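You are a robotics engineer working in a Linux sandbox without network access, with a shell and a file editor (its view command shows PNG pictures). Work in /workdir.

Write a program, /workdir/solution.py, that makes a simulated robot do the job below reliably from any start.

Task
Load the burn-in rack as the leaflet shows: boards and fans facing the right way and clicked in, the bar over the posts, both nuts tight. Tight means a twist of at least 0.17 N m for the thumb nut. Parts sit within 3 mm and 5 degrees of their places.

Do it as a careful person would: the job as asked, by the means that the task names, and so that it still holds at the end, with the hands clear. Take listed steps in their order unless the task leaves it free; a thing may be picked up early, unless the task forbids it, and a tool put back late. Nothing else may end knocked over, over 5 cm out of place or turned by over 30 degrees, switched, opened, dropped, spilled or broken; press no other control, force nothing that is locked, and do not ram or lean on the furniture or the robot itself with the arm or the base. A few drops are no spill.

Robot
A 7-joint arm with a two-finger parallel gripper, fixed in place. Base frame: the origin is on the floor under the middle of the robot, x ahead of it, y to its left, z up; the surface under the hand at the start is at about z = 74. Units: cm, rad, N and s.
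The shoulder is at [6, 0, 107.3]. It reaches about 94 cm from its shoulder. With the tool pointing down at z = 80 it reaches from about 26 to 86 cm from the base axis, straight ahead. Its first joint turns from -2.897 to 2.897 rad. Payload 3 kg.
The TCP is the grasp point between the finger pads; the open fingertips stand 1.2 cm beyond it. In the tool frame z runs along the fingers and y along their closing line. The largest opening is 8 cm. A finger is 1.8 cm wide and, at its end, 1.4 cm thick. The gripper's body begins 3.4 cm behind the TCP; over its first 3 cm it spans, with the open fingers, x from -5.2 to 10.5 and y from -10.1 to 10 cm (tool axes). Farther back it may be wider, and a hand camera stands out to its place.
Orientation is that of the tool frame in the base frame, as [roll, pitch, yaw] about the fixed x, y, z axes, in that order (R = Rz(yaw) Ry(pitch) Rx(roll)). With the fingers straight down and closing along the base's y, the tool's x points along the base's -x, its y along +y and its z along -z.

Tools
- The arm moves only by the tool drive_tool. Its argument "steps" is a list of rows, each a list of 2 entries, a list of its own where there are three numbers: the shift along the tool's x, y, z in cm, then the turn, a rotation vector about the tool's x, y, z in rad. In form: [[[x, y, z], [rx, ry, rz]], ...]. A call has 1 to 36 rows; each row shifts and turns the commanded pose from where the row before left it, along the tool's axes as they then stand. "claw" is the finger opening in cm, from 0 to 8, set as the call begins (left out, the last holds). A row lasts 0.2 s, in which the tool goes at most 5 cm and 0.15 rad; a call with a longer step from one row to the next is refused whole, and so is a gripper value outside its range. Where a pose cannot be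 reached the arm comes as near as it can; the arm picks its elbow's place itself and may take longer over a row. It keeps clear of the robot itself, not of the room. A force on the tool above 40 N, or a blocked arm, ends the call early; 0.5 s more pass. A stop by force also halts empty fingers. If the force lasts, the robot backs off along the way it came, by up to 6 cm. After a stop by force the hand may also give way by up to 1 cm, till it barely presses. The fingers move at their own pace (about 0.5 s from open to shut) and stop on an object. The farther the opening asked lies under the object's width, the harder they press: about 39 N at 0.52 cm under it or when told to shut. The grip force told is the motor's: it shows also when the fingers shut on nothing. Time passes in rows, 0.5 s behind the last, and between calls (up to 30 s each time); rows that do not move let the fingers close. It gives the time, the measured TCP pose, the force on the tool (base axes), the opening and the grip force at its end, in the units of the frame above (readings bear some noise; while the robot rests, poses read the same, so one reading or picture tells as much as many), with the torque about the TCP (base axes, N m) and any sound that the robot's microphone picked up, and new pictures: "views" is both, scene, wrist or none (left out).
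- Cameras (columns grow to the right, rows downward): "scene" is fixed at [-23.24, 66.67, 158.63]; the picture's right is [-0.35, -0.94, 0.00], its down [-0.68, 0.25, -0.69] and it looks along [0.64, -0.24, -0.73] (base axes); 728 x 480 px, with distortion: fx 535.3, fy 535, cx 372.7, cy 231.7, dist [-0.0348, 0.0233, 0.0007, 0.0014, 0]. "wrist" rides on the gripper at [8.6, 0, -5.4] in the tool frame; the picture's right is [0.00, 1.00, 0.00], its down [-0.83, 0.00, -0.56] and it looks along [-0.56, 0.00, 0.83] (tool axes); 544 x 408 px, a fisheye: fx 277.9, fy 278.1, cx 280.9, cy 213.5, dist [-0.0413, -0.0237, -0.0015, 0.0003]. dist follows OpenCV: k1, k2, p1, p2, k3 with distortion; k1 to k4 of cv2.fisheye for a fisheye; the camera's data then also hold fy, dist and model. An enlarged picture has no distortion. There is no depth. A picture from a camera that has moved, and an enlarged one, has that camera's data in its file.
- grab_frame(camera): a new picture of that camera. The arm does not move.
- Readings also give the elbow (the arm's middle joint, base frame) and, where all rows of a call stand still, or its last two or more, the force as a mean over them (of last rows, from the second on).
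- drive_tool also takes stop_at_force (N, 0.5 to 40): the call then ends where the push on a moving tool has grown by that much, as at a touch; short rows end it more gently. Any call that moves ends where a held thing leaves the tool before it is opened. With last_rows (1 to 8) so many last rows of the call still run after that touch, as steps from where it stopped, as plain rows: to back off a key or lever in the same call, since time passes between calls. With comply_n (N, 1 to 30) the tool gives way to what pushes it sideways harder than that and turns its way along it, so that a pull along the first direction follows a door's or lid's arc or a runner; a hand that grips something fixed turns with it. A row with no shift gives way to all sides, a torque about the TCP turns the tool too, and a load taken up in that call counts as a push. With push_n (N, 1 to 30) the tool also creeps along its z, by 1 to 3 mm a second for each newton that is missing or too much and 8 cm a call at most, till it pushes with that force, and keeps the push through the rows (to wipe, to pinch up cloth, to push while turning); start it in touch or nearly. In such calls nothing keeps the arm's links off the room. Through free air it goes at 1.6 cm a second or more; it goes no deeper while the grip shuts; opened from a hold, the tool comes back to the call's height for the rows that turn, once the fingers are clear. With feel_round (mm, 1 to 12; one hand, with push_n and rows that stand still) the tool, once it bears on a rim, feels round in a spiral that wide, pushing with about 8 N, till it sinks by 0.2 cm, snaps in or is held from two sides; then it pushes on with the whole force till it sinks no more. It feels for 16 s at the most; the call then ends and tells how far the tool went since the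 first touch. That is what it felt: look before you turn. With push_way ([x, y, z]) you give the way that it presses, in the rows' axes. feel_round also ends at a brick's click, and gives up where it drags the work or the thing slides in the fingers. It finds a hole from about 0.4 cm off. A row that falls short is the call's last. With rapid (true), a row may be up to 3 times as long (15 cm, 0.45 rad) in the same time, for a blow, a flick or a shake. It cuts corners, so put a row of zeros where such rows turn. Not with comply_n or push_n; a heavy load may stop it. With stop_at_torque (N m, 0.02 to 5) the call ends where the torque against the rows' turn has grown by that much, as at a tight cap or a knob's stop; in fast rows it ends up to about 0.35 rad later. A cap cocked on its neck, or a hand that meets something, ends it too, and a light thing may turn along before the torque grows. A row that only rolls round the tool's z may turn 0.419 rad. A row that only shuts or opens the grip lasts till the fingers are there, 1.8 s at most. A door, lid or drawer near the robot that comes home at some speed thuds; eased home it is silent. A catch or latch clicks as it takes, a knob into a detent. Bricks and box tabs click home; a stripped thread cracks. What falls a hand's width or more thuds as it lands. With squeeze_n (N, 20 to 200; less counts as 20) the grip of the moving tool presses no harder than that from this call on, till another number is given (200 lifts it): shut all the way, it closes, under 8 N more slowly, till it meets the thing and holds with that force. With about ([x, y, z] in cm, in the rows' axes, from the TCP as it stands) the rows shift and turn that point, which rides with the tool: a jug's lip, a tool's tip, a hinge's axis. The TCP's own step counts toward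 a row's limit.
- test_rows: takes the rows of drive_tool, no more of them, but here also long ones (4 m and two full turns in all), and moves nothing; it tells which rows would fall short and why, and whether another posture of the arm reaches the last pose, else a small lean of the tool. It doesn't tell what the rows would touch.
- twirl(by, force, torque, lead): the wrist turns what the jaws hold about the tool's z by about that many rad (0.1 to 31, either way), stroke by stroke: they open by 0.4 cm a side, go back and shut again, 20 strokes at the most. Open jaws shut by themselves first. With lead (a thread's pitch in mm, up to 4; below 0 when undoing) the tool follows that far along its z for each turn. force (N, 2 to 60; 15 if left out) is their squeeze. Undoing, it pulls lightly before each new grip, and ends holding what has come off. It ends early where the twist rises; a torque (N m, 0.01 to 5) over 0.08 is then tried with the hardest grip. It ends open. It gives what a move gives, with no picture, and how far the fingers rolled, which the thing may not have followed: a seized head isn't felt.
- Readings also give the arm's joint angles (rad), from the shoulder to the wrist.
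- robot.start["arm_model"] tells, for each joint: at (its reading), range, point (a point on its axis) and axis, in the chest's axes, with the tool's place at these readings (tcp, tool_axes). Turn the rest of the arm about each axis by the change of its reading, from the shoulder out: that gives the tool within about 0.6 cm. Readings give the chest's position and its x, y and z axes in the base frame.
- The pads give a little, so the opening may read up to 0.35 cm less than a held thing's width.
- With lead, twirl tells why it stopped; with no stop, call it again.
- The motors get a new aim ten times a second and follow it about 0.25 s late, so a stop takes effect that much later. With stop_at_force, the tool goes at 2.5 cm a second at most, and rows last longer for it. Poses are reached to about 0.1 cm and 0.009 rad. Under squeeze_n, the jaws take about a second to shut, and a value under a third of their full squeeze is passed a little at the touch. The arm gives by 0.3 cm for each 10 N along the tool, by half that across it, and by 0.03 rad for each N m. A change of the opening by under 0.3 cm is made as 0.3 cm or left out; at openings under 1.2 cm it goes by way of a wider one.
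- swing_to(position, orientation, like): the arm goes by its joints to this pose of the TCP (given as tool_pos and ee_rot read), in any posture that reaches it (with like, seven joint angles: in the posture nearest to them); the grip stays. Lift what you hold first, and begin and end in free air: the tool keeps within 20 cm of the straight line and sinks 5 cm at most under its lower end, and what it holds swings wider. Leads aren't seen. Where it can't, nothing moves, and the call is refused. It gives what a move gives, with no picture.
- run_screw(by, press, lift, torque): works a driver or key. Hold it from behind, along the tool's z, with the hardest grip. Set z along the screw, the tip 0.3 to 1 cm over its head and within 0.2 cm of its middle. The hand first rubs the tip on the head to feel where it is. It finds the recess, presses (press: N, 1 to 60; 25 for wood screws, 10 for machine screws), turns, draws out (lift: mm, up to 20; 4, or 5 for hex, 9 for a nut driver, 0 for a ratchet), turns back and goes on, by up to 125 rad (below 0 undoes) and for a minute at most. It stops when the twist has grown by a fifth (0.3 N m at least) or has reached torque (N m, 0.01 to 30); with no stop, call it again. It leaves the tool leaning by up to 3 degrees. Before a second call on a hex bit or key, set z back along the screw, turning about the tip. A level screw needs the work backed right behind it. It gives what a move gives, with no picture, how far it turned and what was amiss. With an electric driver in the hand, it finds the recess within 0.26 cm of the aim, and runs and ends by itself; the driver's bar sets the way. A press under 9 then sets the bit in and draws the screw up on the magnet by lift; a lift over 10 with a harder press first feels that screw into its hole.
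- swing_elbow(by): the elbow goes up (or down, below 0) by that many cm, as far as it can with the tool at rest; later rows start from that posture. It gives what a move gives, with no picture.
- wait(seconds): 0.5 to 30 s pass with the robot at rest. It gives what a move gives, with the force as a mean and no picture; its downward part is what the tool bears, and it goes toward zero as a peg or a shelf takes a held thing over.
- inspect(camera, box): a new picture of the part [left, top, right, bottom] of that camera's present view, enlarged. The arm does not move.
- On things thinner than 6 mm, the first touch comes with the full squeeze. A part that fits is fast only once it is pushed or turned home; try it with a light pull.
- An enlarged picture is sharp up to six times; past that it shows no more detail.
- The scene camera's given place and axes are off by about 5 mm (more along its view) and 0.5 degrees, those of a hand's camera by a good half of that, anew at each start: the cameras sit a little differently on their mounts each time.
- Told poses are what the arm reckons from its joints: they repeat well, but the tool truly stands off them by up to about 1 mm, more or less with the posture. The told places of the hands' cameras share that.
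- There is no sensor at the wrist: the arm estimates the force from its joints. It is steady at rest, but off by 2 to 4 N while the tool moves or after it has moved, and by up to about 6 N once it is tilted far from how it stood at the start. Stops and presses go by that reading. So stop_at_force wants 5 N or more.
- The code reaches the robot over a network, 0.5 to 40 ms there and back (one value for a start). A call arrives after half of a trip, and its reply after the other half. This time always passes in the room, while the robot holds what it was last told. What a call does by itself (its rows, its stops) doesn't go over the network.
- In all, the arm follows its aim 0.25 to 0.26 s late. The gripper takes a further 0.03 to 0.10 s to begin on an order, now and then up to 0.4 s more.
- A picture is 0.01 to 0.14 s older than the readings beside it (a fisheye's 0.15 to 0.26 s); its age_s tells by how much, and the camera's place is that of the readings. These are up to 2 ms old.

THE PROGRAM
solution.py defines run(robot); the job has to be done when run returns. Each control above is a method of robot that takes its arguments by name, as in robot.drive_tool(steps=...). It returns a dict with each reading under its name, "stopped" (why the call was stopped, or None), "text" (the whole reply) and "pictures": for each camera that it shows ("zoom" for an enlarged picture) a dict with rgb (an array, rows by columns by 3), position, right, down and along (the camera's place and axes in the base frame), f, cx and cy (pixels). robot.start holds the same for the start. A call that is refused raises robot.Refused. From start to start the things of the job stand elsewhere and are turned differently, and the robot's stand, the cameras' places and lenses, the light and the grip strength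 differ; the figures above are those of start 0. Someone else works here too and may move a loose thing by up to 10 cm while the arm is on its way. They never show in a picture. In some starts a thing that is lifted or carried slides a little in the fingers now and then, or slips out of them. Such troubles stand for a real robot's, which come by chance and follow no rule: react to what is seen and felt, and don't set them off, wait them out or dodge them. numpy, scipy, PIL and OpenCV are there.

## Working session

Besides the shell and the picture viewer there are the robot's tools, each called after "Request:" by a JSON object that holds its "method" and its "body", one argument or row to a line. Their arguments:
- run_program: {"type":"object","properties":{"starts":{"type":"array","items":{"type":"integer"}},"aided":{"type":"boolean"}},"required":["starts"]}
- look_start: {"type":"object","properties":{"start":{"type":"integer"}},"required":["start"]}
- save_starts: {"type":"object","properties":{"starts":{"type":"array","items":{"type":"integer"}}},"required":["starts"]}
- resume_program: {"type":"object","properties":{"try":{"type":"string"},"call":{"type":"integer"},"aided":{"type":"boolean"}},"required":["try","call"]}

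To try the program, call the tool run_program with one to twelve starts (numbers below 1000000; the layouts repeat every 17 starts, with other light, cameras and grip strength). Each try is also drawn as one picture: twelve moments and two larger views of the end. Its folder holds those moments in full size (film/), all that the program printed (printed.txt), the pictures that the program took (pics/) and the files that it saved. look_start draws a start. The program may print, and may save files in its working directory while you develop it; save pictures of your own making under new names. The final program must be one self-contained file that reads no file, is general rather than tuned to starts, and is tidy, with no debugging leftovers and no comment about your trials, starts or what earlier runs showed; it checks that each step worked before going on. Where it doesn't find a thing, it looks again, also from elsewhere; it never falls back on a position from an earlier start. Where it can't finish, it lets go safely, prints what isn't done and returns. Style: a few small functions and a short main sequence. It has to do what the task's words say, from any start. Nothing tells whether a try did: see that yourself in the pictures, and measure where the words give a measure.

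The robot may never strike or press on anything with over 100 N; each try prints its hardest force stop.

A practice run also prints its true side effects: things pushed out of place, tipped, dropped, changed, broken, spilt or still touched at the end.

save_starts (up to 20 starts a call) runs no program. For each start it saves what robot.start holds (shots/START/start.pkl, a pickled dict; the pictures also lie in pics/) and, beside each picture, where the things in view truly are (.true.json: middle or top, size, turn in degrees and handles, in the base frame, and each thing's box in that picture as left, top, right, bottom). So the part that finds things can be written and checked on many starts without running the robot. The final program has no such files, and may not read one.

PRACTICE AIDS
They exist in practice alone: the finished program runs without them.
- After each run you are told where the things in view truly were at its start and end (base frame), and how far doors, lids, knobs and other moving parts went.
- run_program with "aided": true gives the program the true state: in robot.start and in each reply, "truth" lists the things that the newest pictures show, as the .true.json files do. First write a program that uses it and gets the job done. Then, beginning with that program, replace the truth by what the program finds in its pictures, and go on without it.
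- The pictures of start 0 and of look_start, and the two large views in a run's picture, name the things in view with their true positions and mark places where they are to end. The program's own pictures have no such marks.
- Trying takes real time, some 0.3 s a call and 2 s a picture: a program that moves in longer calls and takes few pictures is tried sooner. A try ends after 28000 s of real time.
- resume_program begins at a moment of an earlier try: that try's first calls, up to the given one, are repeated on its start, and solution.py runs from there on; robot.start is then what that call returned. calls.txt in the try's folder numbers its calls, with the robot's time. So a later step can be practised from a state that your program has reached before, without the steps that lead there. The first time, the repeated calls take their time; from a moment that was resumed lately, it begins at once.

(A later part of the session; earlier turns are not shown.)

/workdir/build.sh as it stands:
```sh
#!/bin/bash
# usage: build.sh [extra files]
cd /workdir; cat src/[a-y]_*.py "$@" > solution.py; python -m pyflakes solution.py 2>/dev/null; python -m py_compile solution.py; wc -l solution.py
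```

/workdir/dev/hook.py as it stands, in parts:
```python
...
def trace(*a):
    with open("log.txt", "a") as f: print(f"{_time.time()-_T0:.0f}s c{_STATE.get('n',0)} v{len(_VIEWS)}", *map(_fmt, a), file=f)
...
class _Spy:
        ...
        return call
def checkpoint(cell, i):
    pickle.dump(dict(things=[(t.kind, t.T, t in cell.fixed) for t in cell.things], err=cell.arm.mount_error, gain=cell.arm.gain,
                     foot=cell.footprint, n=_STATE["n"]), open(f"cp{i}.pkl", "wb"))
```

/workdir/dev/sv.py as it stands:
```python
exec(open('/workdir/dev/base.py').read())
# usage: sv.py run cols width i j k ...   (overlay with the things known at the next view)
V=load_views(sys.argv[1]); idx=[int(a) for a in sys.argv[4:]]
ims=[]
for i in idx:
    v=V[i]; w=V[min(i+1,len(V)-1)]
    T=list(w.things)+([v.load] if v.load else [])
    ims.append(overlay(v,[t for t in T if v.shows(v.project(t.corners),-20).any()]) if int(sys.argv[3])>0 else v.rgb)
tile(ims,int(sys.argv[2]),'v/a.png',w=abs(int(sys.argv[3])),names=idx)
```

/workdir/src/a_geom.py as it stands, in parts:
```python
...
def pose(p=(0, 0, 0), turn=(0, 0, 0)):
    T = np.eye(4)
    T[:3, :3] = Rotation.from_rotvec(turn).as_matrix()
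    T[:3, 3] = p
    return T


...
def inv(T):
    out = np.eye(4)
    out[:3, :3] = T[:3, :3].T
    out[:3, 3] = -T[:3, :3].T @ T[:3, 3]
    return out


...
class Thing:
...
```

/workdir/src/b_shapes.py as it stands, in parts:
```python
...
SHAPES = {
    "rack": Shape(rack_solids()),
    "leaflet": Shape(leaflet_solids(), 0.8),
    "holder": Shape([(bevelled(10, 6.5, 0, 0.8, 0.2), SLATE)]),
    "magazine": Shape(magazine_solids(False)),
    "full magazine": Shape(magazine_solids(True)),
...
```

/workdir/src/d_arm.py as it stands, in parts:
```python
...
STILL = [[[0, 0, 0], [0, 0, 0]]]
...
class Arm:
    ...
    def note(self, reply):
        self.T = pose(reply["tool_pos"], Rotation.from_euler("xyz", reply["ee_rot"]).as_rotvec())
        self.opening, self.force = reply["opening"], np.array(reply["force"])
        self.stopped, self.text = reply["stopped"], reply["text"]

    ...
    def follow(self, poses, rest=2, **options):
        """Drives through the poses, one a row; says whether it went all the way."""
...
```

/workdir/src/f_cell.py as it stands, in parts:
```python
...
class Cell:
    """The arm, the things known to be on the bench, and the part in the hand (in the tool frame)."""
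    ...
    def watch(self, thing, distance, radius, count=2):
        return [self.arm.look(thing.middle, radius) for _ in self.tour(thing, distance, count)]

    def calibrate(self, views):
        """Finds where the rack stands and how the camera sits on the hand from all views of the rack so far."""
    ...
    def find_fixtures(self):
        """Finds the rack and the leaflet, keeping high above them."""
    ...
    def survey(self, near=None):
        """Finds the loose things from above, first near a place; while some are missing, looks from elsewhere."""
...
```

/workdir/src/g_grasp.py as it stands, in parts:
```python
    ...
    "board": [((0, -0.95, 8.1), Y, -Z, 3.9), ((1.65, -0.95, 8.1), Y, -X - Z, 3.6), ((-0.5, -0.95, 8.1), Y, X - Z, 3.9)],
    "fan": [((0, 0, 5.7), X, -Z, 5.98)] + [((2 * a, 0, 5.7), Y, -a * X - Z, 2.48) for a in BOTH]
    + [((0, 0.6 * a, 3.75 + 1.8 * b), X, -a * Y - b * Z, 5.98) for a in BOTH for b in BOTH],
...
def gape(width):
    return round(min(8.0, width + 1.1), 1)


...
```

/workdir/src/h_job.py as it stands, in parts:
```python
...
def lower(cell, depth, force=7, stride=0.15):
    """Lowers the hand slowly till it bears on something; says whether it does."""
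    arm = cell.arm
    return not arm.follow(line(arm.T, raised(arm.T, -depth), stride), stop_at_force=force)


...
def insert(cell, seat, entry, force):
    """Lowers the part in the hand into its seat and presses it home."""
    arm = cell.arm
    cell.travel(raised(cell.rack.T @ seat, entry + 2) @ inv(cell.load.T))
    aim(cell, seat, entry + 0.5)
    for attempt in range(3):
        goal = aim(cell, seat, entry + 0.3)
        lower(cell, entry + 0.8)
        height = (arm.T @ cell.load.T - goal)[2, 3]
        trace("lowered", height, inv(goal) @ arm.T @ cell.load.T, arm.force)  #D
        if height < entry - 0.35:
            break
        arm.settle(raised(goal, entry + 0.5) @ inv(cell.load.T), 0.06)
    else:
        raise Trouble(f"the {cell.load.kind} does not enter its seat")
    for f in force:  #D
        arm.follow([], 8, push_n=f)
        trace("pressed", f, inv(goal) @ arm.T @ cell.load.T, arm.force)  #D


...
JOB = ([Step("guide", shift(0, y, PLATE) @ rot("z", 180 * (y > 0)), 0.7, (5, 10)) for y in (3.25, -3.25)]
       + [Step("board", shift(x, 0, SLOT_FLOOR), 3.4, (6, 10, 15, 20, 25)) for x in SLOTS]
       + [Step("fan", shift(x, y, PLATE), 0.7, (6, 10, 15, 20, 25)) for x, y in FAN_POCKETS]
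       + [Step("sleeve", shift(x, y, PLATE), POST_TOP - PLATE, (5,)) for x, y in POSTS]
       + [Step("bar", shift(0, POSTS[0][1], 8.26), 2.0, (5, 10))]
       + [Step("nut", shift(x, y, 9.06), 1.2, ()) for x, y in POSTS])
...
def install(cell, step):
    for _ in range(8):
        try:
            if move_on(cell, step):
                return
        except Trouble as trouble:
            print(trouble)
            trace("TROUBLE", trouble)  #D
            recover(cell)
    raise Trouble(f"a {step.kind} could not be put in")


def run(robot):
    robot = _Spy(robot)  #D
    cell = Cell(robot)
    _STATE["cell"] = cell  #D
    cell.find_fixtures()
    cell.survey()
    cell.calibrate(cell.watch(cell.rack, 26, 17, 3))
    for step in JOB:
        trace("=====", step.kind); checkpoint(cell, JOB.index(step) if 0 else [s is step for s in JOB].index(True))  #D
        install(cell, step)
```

Request:
{"method": "run_program", "body": {
  "starts": [3,4,6]
}}

```text
start 3: the program crashed; ended at 797 s after 426 calls; force stops 0; side effects: bi fan1 is still touched; picture: runs/018_start3/film.png
truly, at the start (base frame, cm): card guide middle [54.1, 4.6, 76.1], turned 126.0 degrees; spacer sleeve middle [50.1, 23.0, 78.2], turned -50.0 degrees; card guide middle [69.7, 35.4, 76.1], turned -67.0 degrees; spacer sleeve middle [59.8, 11.5, 78.2], turned -50.0 degrees; hold-down bar middle [29.4, 30.1, 76.8], turned -54.0 degrees; burn-in board middle [10.6, 47.5, 79.4], turned -102.0 degrees; burn-in board middle [11.2, 50.7, 79.4], turned -102.0 degrees; burn-in board middle [11.9, 54.0, 79.4], turned -102.0 degrees; burn-in board middle [12.6, 57.2, 79.4], turned -102.0 degrees; burn-in board middle [13.3, 60.4, 79.4], turned -102.0 degrees; burn-in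 board middle [14.0, 63.6, 79.4], turned -102.0 degrees; cooling fan middle [57.5, 25.6, 78.2], turned -50.0 degrees; thumb nut middle [54.5, 21.4, 75.5], turned 4.0 degrees; cooling fan middle [63.6, 18.2, 78.2], turned -50.0 degrees; thumb nut middle [77.1, 16.5, 74.7], turned 48.0 degrees; leaflet middle [46.9, 64.4, 87.3], turned -28.0 degrees
truly, at the end (base frame, cm): card guide middle [39.3, 39.3, 77.5], turned -45.0 degrees; spacer sleeve middle [50.1, 23.0, 78.2], turned -50.0 degrees; card guide middle [34.7, 34.7, 77.5], turned 135.0 degrees; spacer sleeve middle [59.8, 11.5, 78.2], turned -50.0 degrees; hold-down bar middle [29.4, 30.1, 76.8], turned -54.0 degrees; burn-in board middle [42.7, 31.3, 80.8], turned -45.0 degrees; burn-in board middle [40.6, 33.4, 80.8], turned -45.0 degrees; burn-in board middle [38.5, 35.5, 80.8], turned -45.0 degrees; burn-in board middle [36.3, 37.6, 80.8], turned -45.0 degrees; burn-in board middle [34.2, 39.7, 80.8], turned -45.0 degrees; burn-in board middle [32.1, 41.9, 80.8], turned -45.0 degrees; cooling fan middle [57.5, 25.6, 78.2], turned -50.0 degrees; thumb nut middle [54.5, 21.4, 75.5], turned 4.0 degrees; cooling fan middle [38.8, 44.8, 79.8], turned -46.0 degrees; thumb nut middle [77.1, 16.5, 74.7], turned 48.0 degrees; leaflet middle [46.9, 64.4, 87.3], turned -28.0 degrees
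the fan does not enter its seat
Traceback (most recent call last):
  File "solution.py", line 1314, in install
    if move_on(cell, step):
       ~~~~~~~^^^^^^^^^^^^
  File "solution.py", line 1290, in move_on
    insert(cell, seat, step.entry, step.force if final else ())
    ~~~~~~^^^^^^^^^^^^^^^^^^^^^^^^^^^^^^^^^^^^^^^^^^^^^^^^^^^^^
  File "solution.py", line 1240, in insert
    raise Trouble(f"the {cell.load.kind} does not enter its seat")
<run_path>.Trouble: the fan does not enter its seat

During handling of the above exception, another exception occurred:

Traceback (most recent call last):
  File "solution.py", line 1332, in run
    install(cell, step)
    ~~~~~~~^^^^^^^^^^^^
  File "solution.py", line 1319, in install
    recover(cell)
    ~~~~~~~^^^^^^
  File "solution.py", line 1304, in recover
    raise Trouble("holding")
<run_path>.Trouble: holding

start 4: the program crashed; ended at 903 s after 443 calls; force stops 0; side effects: none; picture: runs/018_start4/film.png
truly, at the start (base frame, cm): card guide middle [52.8, 21.8, 76.1], turned 49.0 degrees; spacer sleeve middle [61.4, 18.5, 78.2], turned -33.0 degrees; card guide middle [63.6, 4.9, 76.1], turned -48.0 degrees; spacer sleeve middle [73.9, 10.3, 78.2], turned -33.0 degrees; hold-down bar middle [35.4, 28.2, 76.8], turned 118.0 degrees; burn-in board middle [13.4, 41.9, 79.4], turned -128.0 degrees; burn-in board middle [15.4, 44.5, 79.4], turned -128.0 degrees; burn-in board middle [17.4, 47.1, 79.4], turned -128.0 degrees; burn-in board middle [19.5, 49.7, 79.4], turned -128.0 degrees; burn-in board middle [21.5, 52.3, 79.4], turned -128.0 degrees; burn-in board middle [23.5, 54.9, 79.4], turned -128.0 degrees; cooling fan middle [67.7, 23.1, 78.2], turned -33.0 degrees; thumb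 nut middle [65.5, 15.8, 75.5], turned -33.0 degrees; cooling fan middle [75.7, 17.9, 78.2], turned -33.0 degrees; thumb nut middle [69.8, 13.0, 75.5], turned -33.0 degrees; fittings holder middle [69.6, 17.3, 75.1], turned -33.0 degrees
truly, at the end (base frame, cm): card guide middle [41.7, 34.7, 77.5], turned 135.0 degrees; spacer sleeve middle [61.4, 18.5, 78.2], turned -33.0 degrees; card guide middle [46.4, 39.3, 77.5], turned -45.0 degrees; spacer sleeve middle [73.9, 10.3, 78.2], turned -33.0 degrees; hold-down bar middle [35.4, 28.2, 76.8], turned 118.0 degrees; burn-in board middle [49.8, 31.3, 80.8], turned -45.0 degrees; burn-in board middle [47.7, 33.4, 80.8], turned -45.0 degrees; burn-in board middle [45.5, 35.5, 80.8], turned -45.0 degrees; burn-in board middle [43.4, 37.6, 80.8], turned -45.0 degrees; burn-in board middle [41.3, 39.7, 80.8], turned -45.0 degrees; burn-in board middle [39.2, 41.9, 80.8], turned -45.0 degrees; cooling fan middle [67.7, 23.1, 78.2], turned -33.0 degrees; thumb nut middle [65.5, 15.8, 75.5], turned -33.0 degrees; cooling fan middle [45.9, 44.8, 78.8], turned -45.0 degrees; thumb nut middle [69.8, 13.0, 75.5], turned -33.0 degrees; fittings holder middle [69.6, 17.3, 75.1], turned -33.0 degrees
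the hand finds no way to take a fan
the hand finds no way to take a fan
the hand finds no way to take a fan
the hand finds no way to take a fan
the hand finds no way to take a fan
the hand finds no way to take a fan
the hand finds no way to take a fan
the hand finds no way to take a fan
Traceback (most recent call last):
  File "solution.py", line 1332, in run
    install(cell, step)
    ~~~~~~~^^^^^^^^^^^^
  File "solution.py", line 1320, in install
    raise Trouble(f"a {step.kind} could not be put in")
<run_path>.Trouble: a fan could not be put in

start 6: the program crashed; ended at 750 s after 405 calls; force stops 0; side effects: bi fan1 is still touched; picture: runs/018_start6/film.png
truly, at the start (base frame, cm): card guide middle [45.1, 3.4, 76.1], turned -37.0 degrees; spacer sleeve middle [56.8, 24.0, 78.2], turned -49.0 degrees; card guide middle [61.1, 2.6, 76.1], turned 101.0 degrees; spacer sleeve middle [66.6, 12.6, 78.2], turned -49.0 degrees; hold-down bar middle [36.4, 22.5, 76.8], turned -35.0 degrees; burn-in board middle [14.9, 50.8, 79.4], turned -126.0 degrees; burn-in board middle [16.8, 53.5, 79.4], turned -126.0 degrees; burn-in board middle [18.7, 56.2, 79.4], turned -126.0 degrees; burn-in board middle [20.7, 58.9, 79.4], turned -126.0 degrees; burn-in board middle [22.6, 61.5, 79.4], turned -126.0 degrees; burn-in board middle [24.5, 64.2, 79.4], turned -126.0 degrees; cooling fan middle [64.1, 26.7, 78.2], turned -49.0 degrees; thumb nut middle [60.0, 20.3, 75.5], turned -49.0 degrees; cooling fan middle [70.4, 19.4, 78.2], turned -49.0 degrees; thumb nut middle [63.4, 16.3, 75.5], turned -49.0 degrees; fittings holder middle [64.4, 20.6, 75.1], turned -49.0 degrees
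truly, at the end (base frame, cm): card guide middle [34.7, 34.6, 77.5], turned 135.0 degrees; spacer sleeve middle [56.8, 24.0, 78.2], turned -49.0 degrees; card guide middle [39.3, 39.3, 77.5], turned -45.0 degrees; hold-down bar middle [36.4, 22.5, 76.8], turned -35.0 degrees; burn-in board middle [42.7, 31.3, 80.8], turned -45.0 degrees; burn-in board middle [40.6, 33.4, 80.8], turned -45.0 degrees; burn-in board middle [38.5, 35.5, 80.8], turned -44.0 degrees; burn-in board middle [36.4, 37.6, 80.8], turned -45.0 degrees; burn-in board middle [34.2, 39.7, 80.8], turned -45.0 degrees; burn-in board middle [32.1, 41.9, 80.8], turned -45.0 degrees; thumb nut middle [60.0, 20.3, 75.5], turned -49.0 degrees; cooling fan middle [39.0, 44.7, 80.0], turned -46.0 degrees; board holder middle [20.1, 57.7, 74.7], turned -36.0 degrees; leaflet middle [63.5, 52.4, 87.3], turned -47.0 degrees; fittings holder middle [64.4, 20.6, 75.1], turned -49.0 degrees
the fan does not enter its seat
Traceback (most recent call last):
  File "solution.py", line 1314, in install
    if move_on(cell, step):
       ~~~~~~~^^^^^^^^^^^^
  File "solution.py", line 1290, in move_on
    insert(cell, seat, step.entry, step.force if final else ())
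    ~~~~~~^^^^^^^^^^^^^^^^^^^^^^^^^^^^^^^^^^^^^^^^^^^^^^^^^^^^^
  File "solution.py", line 1240, in insert
    raise Trouble(f"the {cell.load.kind} does not enter its seat")
<run_path>.Trouble: the fan does not enter its seat

During handling of the above exception, another exception occurred:

Traceback (most recent call last):
  File "solution.py", line 1332, in run
    install(cell, step)
    ~~~~~~~^^^^^^^^^^^^
  File "solution.py", line 1319, in install
    recover(cell)
    ~~~~~~~^^^^^^
  File "solution.py", line 1304, in recover
    raise Trouble("holding")
<run_path>.Trouble: holding
```

```bash
cd /workdir && cat > dev/lg.sh <<'EOF'
#!/bin/bash
# lg.sh run from-pattern-occurrence lines : compact log
f=$(ls -d /workdir/runs/*$1 | tail -1)/log.txt
awk -v k="$2" -v n="${3:-1}" '$0~"===== "k{c++} c>=n' $f | sed -E 's/; the commanded pose[^|]*//; s/the force on the tool changed by as much as was asked/force/; s/ +/ /g; s/\[ /[/g; s/drive_tool //; s/^[0-9]+s //' | head -${4:-40} | cut -c1-${5:-210}
EOF
chmod +x dev/lg.sh; dev/lg.sh 018_start4 board 2 24; echo; dev/lg.sh 018_start4 fan 1 28; echo; dev/lg.sh 018_start3 fan 1 16
```

```text
c146 v40 ===== board
c150 v42 size_up board<[21.44 52.44 79.34] yaw -127.6 tilt 3.6> [0.91] [-0.06 0.05 0.04]
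c150 v42 plan board (0, -1, 0) True <[40.87 40.25 76.18] r[-0. -0.02 -44.92]> lean 3.60 0.02
c153 v43 hover 0.97 <[-0.01 -0.01 0.04] r[-0.17 -0.06 0.03]>
c167 v44 load [0.78] <[0.07 0.07 -0.03] r[0.01 -0.12 -0.38]>
c169 v45 load [0.81] <[0.05 -0.06 -0.05] r[0.11 -0.07 -0.14]>
c170 v46 aim 0.70 <[-0.01 0. 0.05] r[-0.02 -0.05 -0. ]> off <[0.05 0.23 5.47] r[0.45 -0.15 -0.02]>
c176 v47 load [0.79] <[0.06 -0.08 -0.05] r[0.08 -0.13 -0.26]>
c177 v48 aim 0.75 <[-0.01 0.01 0.06] r[-0.04 -0.06 -0. ]> off <[-0.05 -0. 3.9 ] r[0.08 0.21 0.09]>
c183 v48 * {'stop_at_force': 7} 367.80 [40.15 39.55 84.44] [-2.50 -3.00 -1.00] 3.84 stopped in row 28: force
c183 v48 lowered 0.14 <[0.05 -0.03 0.14] r[-0.32 0.04 0.09]> [-2.5 -3. -1. ]
c184 v48 pressed 6 <[0.06 0.03 0.11] r[0.02 0.1 0.09]> [-3.3 -2.9 6.8]
c185 v48 pressed 10 <[0.05 0.07 0.11] r[0.02 0.1 0.09]> [-3.9 -3.5 9.5]
c186 v48 * {'push_n': 15} 374.20 [40.15 39.58 84.29] [-2.40 -4.70 14.10] 3.84 heard: snap
c186 v48 pressed 15 <[0.04 0.04 -0.01] r[0.02 -0.02 0.15]> [-2.4 -4.7 14.1]
c187 v48 pressed 20 <[0.03 0.05 -0.01] r[0.02 -0.02 0.15]> [-4.1 -6.5 21.1]
c188 v48 pressed 25 <[0.03 0.05 -0.01] r[0.02 -0.02 0.15]> [-4.6 -7.4 23.2]
c191 v49 sits 0.86 <[0. 0.01 0.01] r[0.04 0.06 0.19]>
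c191 v49 ===== board
c195 v51 size_up board<[19.37 49.85 79.22] yaw -127.6 tilt 3.8> [0.84] [-0.12 0.07 -0.1 ]
c195 v51 plan board (0, -1, 0) True <[42.99 38.13 76.18] r[-0. -0.02 -44.92]> lean 3.82 0.02
c198 v52 hover 0.81 <[-0.1 0.1 0.01] r[-0.29 -0.48 -0.25]>
c206 v53 load [0.78] <[0.18 0.06 -0.13] r[0.11 -0.04 -0.46]>
c208 v54 load [0.81] <[0.18 -0.07 -0.12] r[0.22 0.04 -0.48]>

c353 v85 ===== fan
c361 v89 search fan [0.67@76,18/2 0.48@76,18/0 0.17@73,20/89 0.17@73,20/89]
c361 v89 size_up fan<[75.71 18.02 78.21] yaw -33.8 tilt 1.6> [0.67 0.51 0.67 0.67 0.51 0.67] [-0.03 0. 0.08]
c361 v89 plan fan (0, -1, 7) True <[45.88 44.85 75.34] r[-0. -0.02 -44.92]> lean 5.37 7.00
c364 v90 hover 0.65 <[0.01 0.01 -0.02] r[0.07 -0.01 0.29]>
c375 v91 load [0.66 0.54] <[-0.06 0.06 0.05] r[0.05 2.29 -0.17]>
c377 v92 load [0.67 0.61] <[-0.01 0.06 0.05] r[0.02 2.43 -0.35]>
c378 v93 aim 0.67 <[0.04 -0.01 0.05] r[-0. -0.02 0.01]> off <[-0.1 -0.3 2.64] r[-0.3 0.09 0.27]>
c384 v94 load [0.68 0.62] <[0.02 0.08 0.04] r[0.01 2.73 -0.26]>
c385 v95 aim 0.65 <[0.03 -0. -0. ] r[-0.01 -0.01 0.02]> off <[0.01 -0.03 1.25] r[0.09 -0.28 0.2 ]>
c391 v95 * {'stop_at_force': 7} 756.80 [45.98 44.77 81.25] [-2.00 -3.20 -0.70] 5.95 stopped in row 8: force
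c391 v95 lowered 0.17 <[-0. -0.02 0.17] r[-0.14 0.25 0.16]> [-2. -3.2 -0.7]
c392 v95 pressed 6 <[0.01 -0.02 0.14] r[-0.42 0.13 0.17]> [-3.8 -4.5 5.9]
c393 v95 pressed 10 <[-0. -0.02 0.13] r[-0.54 0.25 0.04]> [-5. -5.6 10.3]
c394 v95 pressed 15 <[0. -0.01 0.12] r[-0.37 0.25 0.04]> [-5.6 -4.3 14.4]
c395 v95 pressed 20 <[-0.02 0.01 0.1 ] r[-0.37 0.36 0.03]> [-7.7 -6.1 20.9]
c396 v95 * {'push_n': 25} 767.40 [45.98 44.85 81.10] [-9.00 -8.30 24.80] 5.95 heard: snap
c396 v95 pressed 25 <[-0.05 0.02 0.02] r[-0.25 0.13 0.05]> [-9. -8.3 24.8]
c399 v96 sits 0.80 <[-0.01 0.05 -0.01] r[0.16 0.03 -0.05]>
c399 v96 ===== fan
c407 v100 search fan [0.62@68,23/2 0.28@68,23/3]
c407 v100 size_up fan<[67.7 23.3 78.19] yaw -33.2 tilt 2.0> [0.62 0.20 0.62 0.62 0.18 0.62] [0. 0.02 0.02]
c407 v100 TROUBLE the hand finds no way to take a fan
c411 v102 size_up fan<[67.65 23.19 78.15] yaw -33.5 tilt 0.2> [0.76 0.24] [-0.05 -0.11 -0.05]
c411 v102 TROUBLE the hand finds no way to take a fan
c415 v104 size_up fan<[67.65 23.19 78.14] yaw -33.5 tilt 0.2> [0.74 0.24] [0. -0. -0.01]
c415 v104 TROUBLE the hand finds no way to take a fan
c423 v108 search fan [0.67@68,23/0 0.30@68,23/2 0.12@72,21/91 0.12@72,21/91 0.10@72,21/91]

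c366 v85 ===== fan
c374 v89 search fan [0.61@64,18/1 0.59@64,18/1 0.29@64,18/2 0.29@64,18/1]
c374 v89 size_up fan<[63.55 18.03 78.2 ] yaw -50.0 tilt 0.4> [0.62 0.32 0.62 0.62 0.32 0.61] [-0.12 -0.2 0.11]
c374 v89 plan fan (0, 1, 0) True <[38.76 44.53 75.34] r[0.01 -0. -44.96]> lean 0.40 0.01
c377 v90 hover 0.76 <[-0.01 0.01 0.02] r[0.17 0.27 -0.08]>
c391 v91 load [0.70 0.62] <[-0.09 0.07 0.09] r[0.2 0.76 -0.55]>
c393 v92 load [0.77] <[-0.01 0.09 0.07] r[0.28 0.3 -0.49]>
c394 v93 aim 0.52 <[0.01 0.04 0.07] r[-0.02 0. -0.03]> off <[0.01 0.05 2.63] r[-0.27 -0.1 -0.12]>
c400 v94 load [0.64 0.58] <[0.06 0.09 0.05] r[0.22 -0.2 -0.37]>
c401 v95 aim 0.52 <[0.01 0.06 0.07] r[-0.02 -0.02 -0. ]> off <[-0.07 -0. 1.24] r[-0.37 -0.14 -0.26]>
c407 v95 * {'stop_at_force': 7} 777.10 [38.66 44.57 81.67] [1.80 -0.30 -0.30] 5.95 stopped in row 6: force
c407 v95 lowered 0.52 <[-0. -0.02 0.52] r[0.31 -0.14 -0.38]> [1.8 -0.3 -0.3]
c409 v96 load [0.65 0.58] <[0.1 0.06 -0.02] r[0.43 -1.17 -0.32]>
c410 v97 aim 0.53 <[-0.02 0.03 0.07] r[-0.01 -0. -0.02]> off <[-0.03 -0.01 1.26] r[-1.17 0.06 0.09]>
c416 v97 * {'stop_at_force': 7} 786.50 [38.63 44.56 81.69] [1.00 1.20 -1.30] 5.95 stopped in row 4: force
c416 v97 lowered 0.60 <[-0.03 0.01 0.6 ] r[0.15 0.05 0.09]> [1. 1.2 -1.3]
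```

```bash
cd /workdir && python dev/sv.py 018_start3 3 520 89 95 96; cp v/a.png v/b1.png; python dev/sv.py 018_start4 3 520 93 94 95; python -c "
import cv2,numpy as np
cv2.imwrite('v/a.png',np.vstack([cv2.imread('v/b1.png'),cv2.imread('v/a.png')]))"
```

```text
(no output)
```

View /workdir/v/a.png

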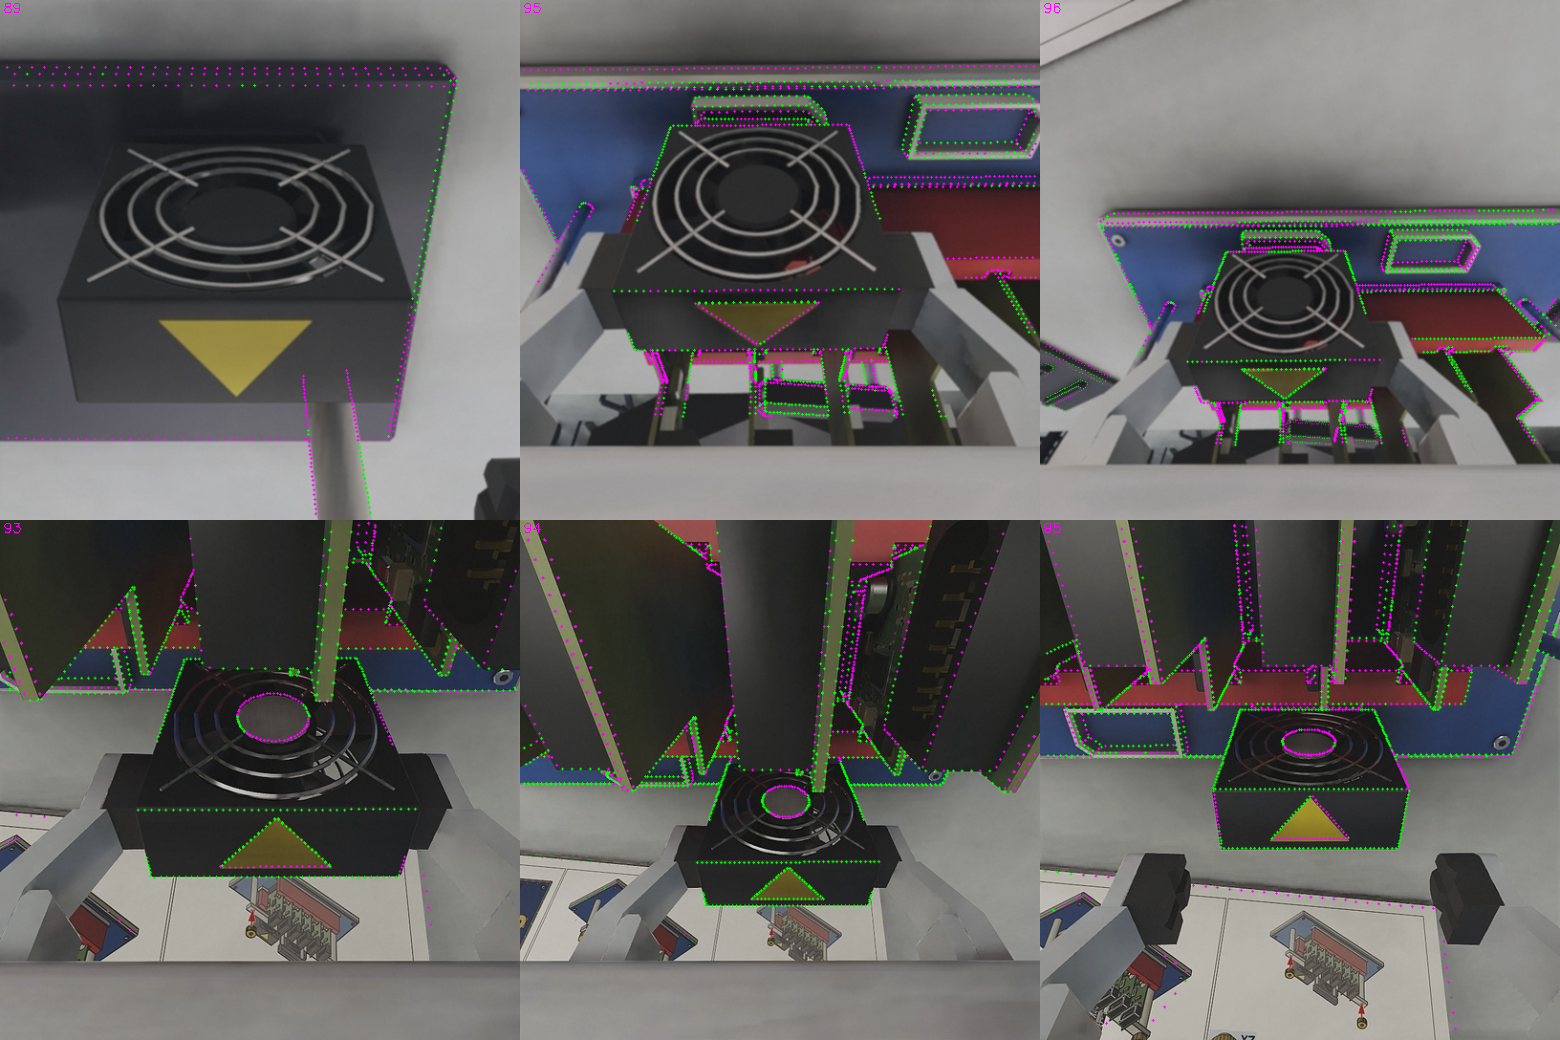

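```bash
cd /workdir && python - <<'EOF'
p='src/h_job.py'; s=open(p).read()
old=s[s.index('        lower(cell, entry + 0.8)'):s.index('        if height < entry - 0.35')]
new='''        lower(cell, entry + 0.8)
        trace("lowered", inv(goal) @ arm.T @ cell.load.T, arm.force)  #D
        for options in (dict(push_n=10), dict(push_n=15), dict(push_n=12, feel_round=3)):
            height = (arm.T @ cell.load.T - goal)[2, 3]
            if height > 0.3:
                arm.follow([], 6, **options)
                trace("eased", options, inv(goal) @ arm.T @ cell.load.T, arm.force)  #D
        height = (arm.T @ cell.load.T - goal)[2, 3]
'''
s=s.replace(old,new)
s=s.replace('''    cell.find_fixtures()
    cell.survey()
    cell.calibrate(cell.watch(cell.rack, 26, 17, 3))
    for step in JOB:
        trace("=====", step.kind); checkpoint(cell, JOB.index(step) if 0 else [s is step for s in JOB].index(True))  #D
        install(cell, step)''','''    cell.find_fixtures()
    cell.survey()
    cell.calibrate(cell.watch(cell.rack, 26, 17, 3))
    for step in JOB:
        checkpoint(cell, step)  #D
        install(cell, step)''')
s=s.replace('''            print(trouble)
''','')
open(p,'w').write(s)
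p='src/g_grasp.py'; s=open(p).read()
s=s.replace('((0, 0, 5.7), X, -Z, 5.98)','((0, 0, 6.1), X, -Z, 5.98)').replace("width + 1.1","width + 0.9")
open(p,'w').write(s)
p='dev/hook.py'; s=open(p).read()
s=s[:s.index('def checkpoint')]+'''def checkpoint(cell, step):
    i = [s is step for s in JOB].index(True); trace("=====", step.kind, i)
    st = {k: v for k, v in cell.arm.robot.start.items()}
    pickle.dump(dict(things=[(t.kind, t.T, t in cell.fixed) for t in cell.things], err=cell.arm.mount_error, gain=cell.arm.gain,
                     foot=cell.footprint, n=_STATE["n"], start=st), open(f"cp{i}.pkl", "wb"))
def restore(robot, run, i):
    d = pickle.load(open(f"/workdir/runs/{run}/cp{i}.pkl", "rb")); spy = _Spy(robot); now = robot.start
    spy.start = d.get("start") or pickle.load(open(f"/workdir/shots/{run.split('start')[1]}/start.pkl", "rb"))
    cell = _STATE["cell"] = Cell(spy); cell.arm.note(robot.drive_tool(steps=STILL)); _STATE["n"] = d["n"] + 1
    cell.things = [Thing(k, SHAPES[k], T) for k, T, _ in d["things"]]; cell.rack = cell.things[0]
    cell.fixed = [t for t, (_, _, f) in zip(cell.things, d["things"]) if f]
    cell.arm.mount_error, cell.arm.gain, cell.footprint, cell.headroom = d["err"], d["gain"], d["foot"], 0.0
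    return cell
'''
open(p,'w').write(s)
EOF
cat > res.sh <<'EOF'
#!/bin/bash
# res.sh run first [last]: builds a solution that goes on from a checkpoint; prints the call to resume at
cat > /workdir/dev/_res.py <<EOT
def run(robot):
    cell = restore(robot, "$1", $2)
    try:
        for step in JOB[$2:${3:-15}]:
            checkpoint(cell, step); install(cell, step)
    except Exception:
        import traceback; trace(traceback.format_exc()); print("failed")
EOT
cd /workdir; ./build.sh dev/hook.py dev/_res.py; python -c "import pickle; print('call', pickle.load(open('runs/$1/cp$2.pkl','rb'))['n'])"
EOF
chmod +x res.sh; ./res.sh 018_start3 8
```

```text
1386 solution.py
call 366
```

Request:
{"method": "resume_program", "body": {
  "try": "018_start3",
  "call": 366
}}

```text
start 3: the program ran to its end; ended at 1089 s after 205 calls; force stops 0; side effects: bi bar is still touched; picture: runs/019_start3/film.png
truly, at the start (base frame, cm): card guide middle [54.1, 4.6, 76.1], turned 126.0 degrees; spacer sleeve middle [50.1, 23.0, 78.2], turned -50.0 degrees; card guide middle [69.7, 35.4, 76.1], turned -67.0 degrees; spacer sleeve middle [59.8, 11.5, 78.2], turned -50.0 degrees; hold-down bar middle [29.4, 30.1, 76.8], turned -54.0 degrees; burn-in board middle [10.6, 47.5, 79.4], turned -102.0 degrees; burn-in board middle [11.2, 50.7, 79.4], turned -102.0 degrees; burn-in board middle [11.9, 54.0, 79.4], turned -102.0 degrees; burn-in board middle [12.6, 57.2, 79.4], turned -102.0 degrees; burn-in board middle [13.3, 60.4, 79.4], turned -102.0 degrees; burn-in board middle [14.0, 63.6, 79.4], turned -102.0 degrees; cooling fan middle [57.5, 25.6, 78.2], turned -50.0 degrees; thumb nut middle [54.5, 21.4, 75.5], turned 4.0 degrees; cooling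 fan middle [63.6, 18.2, 78.2], turned -50.0 degrees; thumb nut middle [77.1, 16.5, 74.7], turned 48.0 degrees; leaflet middle [46.9, 64.4, 87.3], turned -28.0 degrees
truly, at the end (base frame, cm): card guide middle [39.3, 39.3, 77.5], turned -45.0 degrees; spacer sleeve middle [29.7, 47.3, 78.8], turned 112.0 degrees; card guide middle [34.7, 34.7, 77.5], turned 135.0 degrees; spacer sleeve middle [47.4, 29.6, 78.8], turned 8.0 degrees; hold-down bar middle [58.5, -0.6, 80.7], turned 45.0 degrees; burn-in board middle [42.7, 31.3, 80.8], turned -45.0 degrees; burn-in board middle [40.6, 33.4, 80.8], turned -45.0 degrees; burn-in board middle [38.5, 35.5, 80.8], turned -45.0 degrees; burn-in board middle [36.3, 37.6, 80.8], turned -45.0 degrees; burn-in board middle [34.2, 39.7, 80.8], turned -45.0 degrees; burn-in board middle [32.1, 41.9, 80.8], turned -45.0 degrees; cooling fan middle [44.8, 38.8, 78.8], turned -45.0 degrees; thumb nut middle [54.6, 21.4, 75.5], turned 4.0 degrees; cooling fan middle [38.8, 44.8, 78.8], turned -45.0 degrees; thumb nut middle [77.1, 16.5, 74.7], turned 48.0 degrees; fittings holder middle [57.7, 19.5, 75.1], turned -50.0 degrees
failed
```

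```bash
cd /workdir && dev/lg.sh 019_start3 fan 1 200 190 | grep -v -E ' (load|search) ' | grep -v "stop_at_force" | head -90
```

```text
c367 v0 ===== fan 8
c375 v4 size_up fan<[63.55 18.04 78.22] yaw -50.0 tilt 0.4> [0.60 0.29 0.60 0.61 0.29 0.60] [-0.12 -0.19 0.13]
c375 v4 plan fan (0, 1, 0) True <[38.76 44.53 75.34] r[0.01 -0. -44.96]> lean 0.44 0.01
c378 v5 hover 0.78 <[0. 0. 0.] r[0.02 0.41 0.07]>
c392 v8 aim 0.52 <[0.01 0.02 0.07] r[-0.02 -0.01 -0.02]> off <[0.03 0.08 2.64] r[-0.32 0.07 0.11]>
c395 v10 aim 0.54 <[-0.01 0.02 0.04] r[-0.01 0.02 0. ]> off <[0.05 0.03 1.28] r[-0.72 0.16 -0.19]>
c401 v10 lowered <[0. -0.01 0.54] r[-0.2 -0.37 -0.19]> [-1.1 -2. -0.8]
c402 v10 * {'push_n': 10} 768.50 [38.73 44.63 81.60] [-1.20 -5.70 10.50] 5.93 heard: snap
c402 v10 eased {'push_n': 10} <[0.03 -0.02 0.07] r[-0.37 -0.14 -0.19]> [-1.2 -5.7 10.5]
c403 v10 pressed 6 <[0.03 -0.02 0.07] r[-0.37 -0.14 -0.19]> [-0.3 -4.3 6. ]
c404 v10 pressed 10 <[0.02 -0.01 0.07] r[-0.37 -0.14 -0.19]> [-1.3 -5.6 10.6]
c405 v10 pressed 15 <[0.02 -0. 0.07] r[-0.31 -0.14 -0.19]> [-1.9 -6.4 12.8]
c406 v10 pressed 20 <[0.02 -0. 0.06] r[-0.31 -0.14 -0.19]> [-2.8 -7.9 17.4]
c407 v10 pressed 25 <[0.02 -0. 0.06] r[-0.31 -0.14 -0.19]> [-4.2 -10. 24.2]
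c410 v11 sits 0.81 <[0.07 0.08 0.07] r[0.6 -0.62 -0.16]>
c410 v11 ===== fan 9
c418 v15 size_up fan<[57.38 25.34 78.19] yaw -49.9 tilt 0.4> [0.65 0.29 0.62 0.65 0.29 0.65] [-0.04 -0.12 0.04]
c418 v15 plan fan (0, -1, 0) True <[44.71 38.6 75.34] r[0.01 -0. -44.96]> lean 0.37 0.01
c421 v16 hover 0.66 <[-0.01 0.09 0.01] r[0.24 0.17 -0.09]>
c434 v19 aim 0.67 <[-0. -0.01 0.08] r[-0. -0.03 0.03]> off <[-0.01 0.13 2.66] r[0.05 0.07 -0.42]>
c441 v21 aim 0.40 <[0. 0. 0.] r[0. 0. 0.]> off <[0.02 0.14 1.28] r[0.19 0.18 0.1 ]>
c447 v21 lowered <[0.01 -0.04 0.7 ] r[-0.04 -0.01 -0.02]> [2.3 0.4 0.7]
c448 v21 eased {'push_n': 10} <[-0. -0.03 0.69] r[-0.33 -0.13 -0.02]> [-1.4 -2.5 8.8]
c449 v21 eased {'push_n': 15} <[0.01 -0.01 0.69] r[-0.21 -0.12 0.1 ]> [-0.8 -2.1 14.3]
c450 v21 * {'push_n': 12, 'feel_round': 3} 854.40 [44.66 38.66 81.51] [2.40 1.80 0.00] 5.95 the tool went since the first touch: [0.1, 0.12, -0.69] | heard: snap | stopped in row 6: it sank 
c450 v21 eased {'push_n': 12, 'feel_round': 3} <[-0.02 0.34 0. ] r[1.28 0.06 -0.19]> [2.4 1.8 0. ]
c451 v21 pressed 6 <[-0.03 0.39 0. ] r[1.16 -0. -0.19]> [-0.5 0.5 5.9]
c452 v21 pressed 10 <[-0.03 0.39 0. ] r[1.16 -0. -0.19]> [-0.3 0.2 9.7]
c453 v21 pressed 15 <[-0.04 0.4 0. ] r[1.28 0.12 -0.19]> [-1.1 -0.8 14.3]
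c454 v21 pressed 20 <[-0.05 0.39 -0.02] r[1.33 0.12 -0.3 ]> [-2.6 -2.2 18.4]
c455 v21 pressed 25 <[-0.03 0.41 -0.02] r[1.51 0.06 -0.3 ]> [-4.6 -4. 25.4]
c458 v22 sits 0.68 <[0.07 0.14 0.11] r[1.32 -0.53 -0.48]>
c458 v22 ===== sleeve 10
c462 v24 size_up sleeve<[50.14 22.77 78.2 ] yaw 2.4 tilt 0.2> [0.77] [0.08 -0.03 -0.08]
c462 v24 plan sleeve (0, -1, 0) True <[29.57 47.07 75.34] r[-0. -0.01 165.04]> lean 0.16 0.01
c465 v25 hover 0.99 <[-0.03 0. 0.02] r[-0.01 -0.08 0.23]>
c483 v28 aim 0.74 <[-0.01 -0.05 0.05] r[-0.01 -0.02 -0.01]> off <[0.03 0.28 10.88] r[0.83 -0.48 -0.21]>
c490 v30 aim 0.75 <[-0.02 -0.03 0.03] r[0. -0.01 0.02]> off <[-0.03 0.03 9.43] r[0.17 -0.3 0.13]>
c497 v30 lowered <[-0.09 -0.1 0.09] r[-0.12 -0.01 0.19]> [-2.7 -1.4 0.2]
c498 v30 pressed 5 <[-0.1 -0.11 0.09] r[-0. 0.1 0.19]> [-3.4 -3. 6.7]
c501 v31 sits 0.97 <[-0.05 -0.05 0.11] r[0.71 -0.07 0.19]>
c501 v31 ===== sleeve 11
c505 v33 size_up sleeve<[59.72 11.27 78.26] yaw -3.0 tilt 0.1> [0.70] [-0. -0.07 0.07]
c505 v33 plan sleeve (0, 1, 0) True <[47.26 29.41 75.34] r[0.01 -0.01 75.04]> lean 0.08 0.01
c508 v34 hover 0.97 <[-0.03 0.02 0.02] r[0.09 -0.2 -0.12]>
c525 v37 aim 0.59 <[0.01 0.01 0.03] r[0.01 0.02 -0.06]> off <[-0.18 0.06 10.91] r[0.11 0.04 -0.22]>
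c532 v39 aim 0.54 <[0.03 0.01 0.03] r[0.01 0.01 -0.04]> off <[-0.04 -0.03 9.45] r[-0.42 -0.25 0.09]>
c539 v39 lowered <[-0.05 -0.07 0.13] r[-0. 0.38 0.19]> [-0.1 -2.6 -1.1]
c540 v39 pressed 5 <[-0.03 -0.08 0.13] r[0.1 0.32 0.19]> [-1.4 -3.4 3.3]
c543 v40 sits 0.98 <[-0.01 -0.07 0.05] r[0.33 -0.12 -0.02]>
c543 v40 ===== bar 12
c547 v42 size_up bar<[29.36 29.93 76.8 ] yaw 125.6 tilt 0.3> [0.76] [0.02 -0.02 -0.15]
c547 v42 plan bar (1, 1, 35) False <[58. 0. 74.] r[-0. -0. -135.]> lean 9.67 10.00
c550 v43 hover 0.80 <[0. 0.06 0.03] r[0.44 -0.04 0.11]>
c571 v45 Traceback (most recent call last):
 File "solution.py", line 1384, in run
 checkpoint(cell, step); install(cell, step)
 ~~~~~~~^^^^^^^^^^^^
 File "solution.py", line 1319, in install
 if move_on(cell, step):
 ~~~~~~~^^^^^^^^^^^^
 File "solution.py", line 1298, in move_on
 part = let_go(cell)
 File "solution.py", line 1190, in let_go
 arm, part = cell.arm, cell.load.at(cell.arm.T @ cell.load.T)
 ^^^^^^^^^^^^
AttributeError: 'NoneType' object has no attribute 'at'
```

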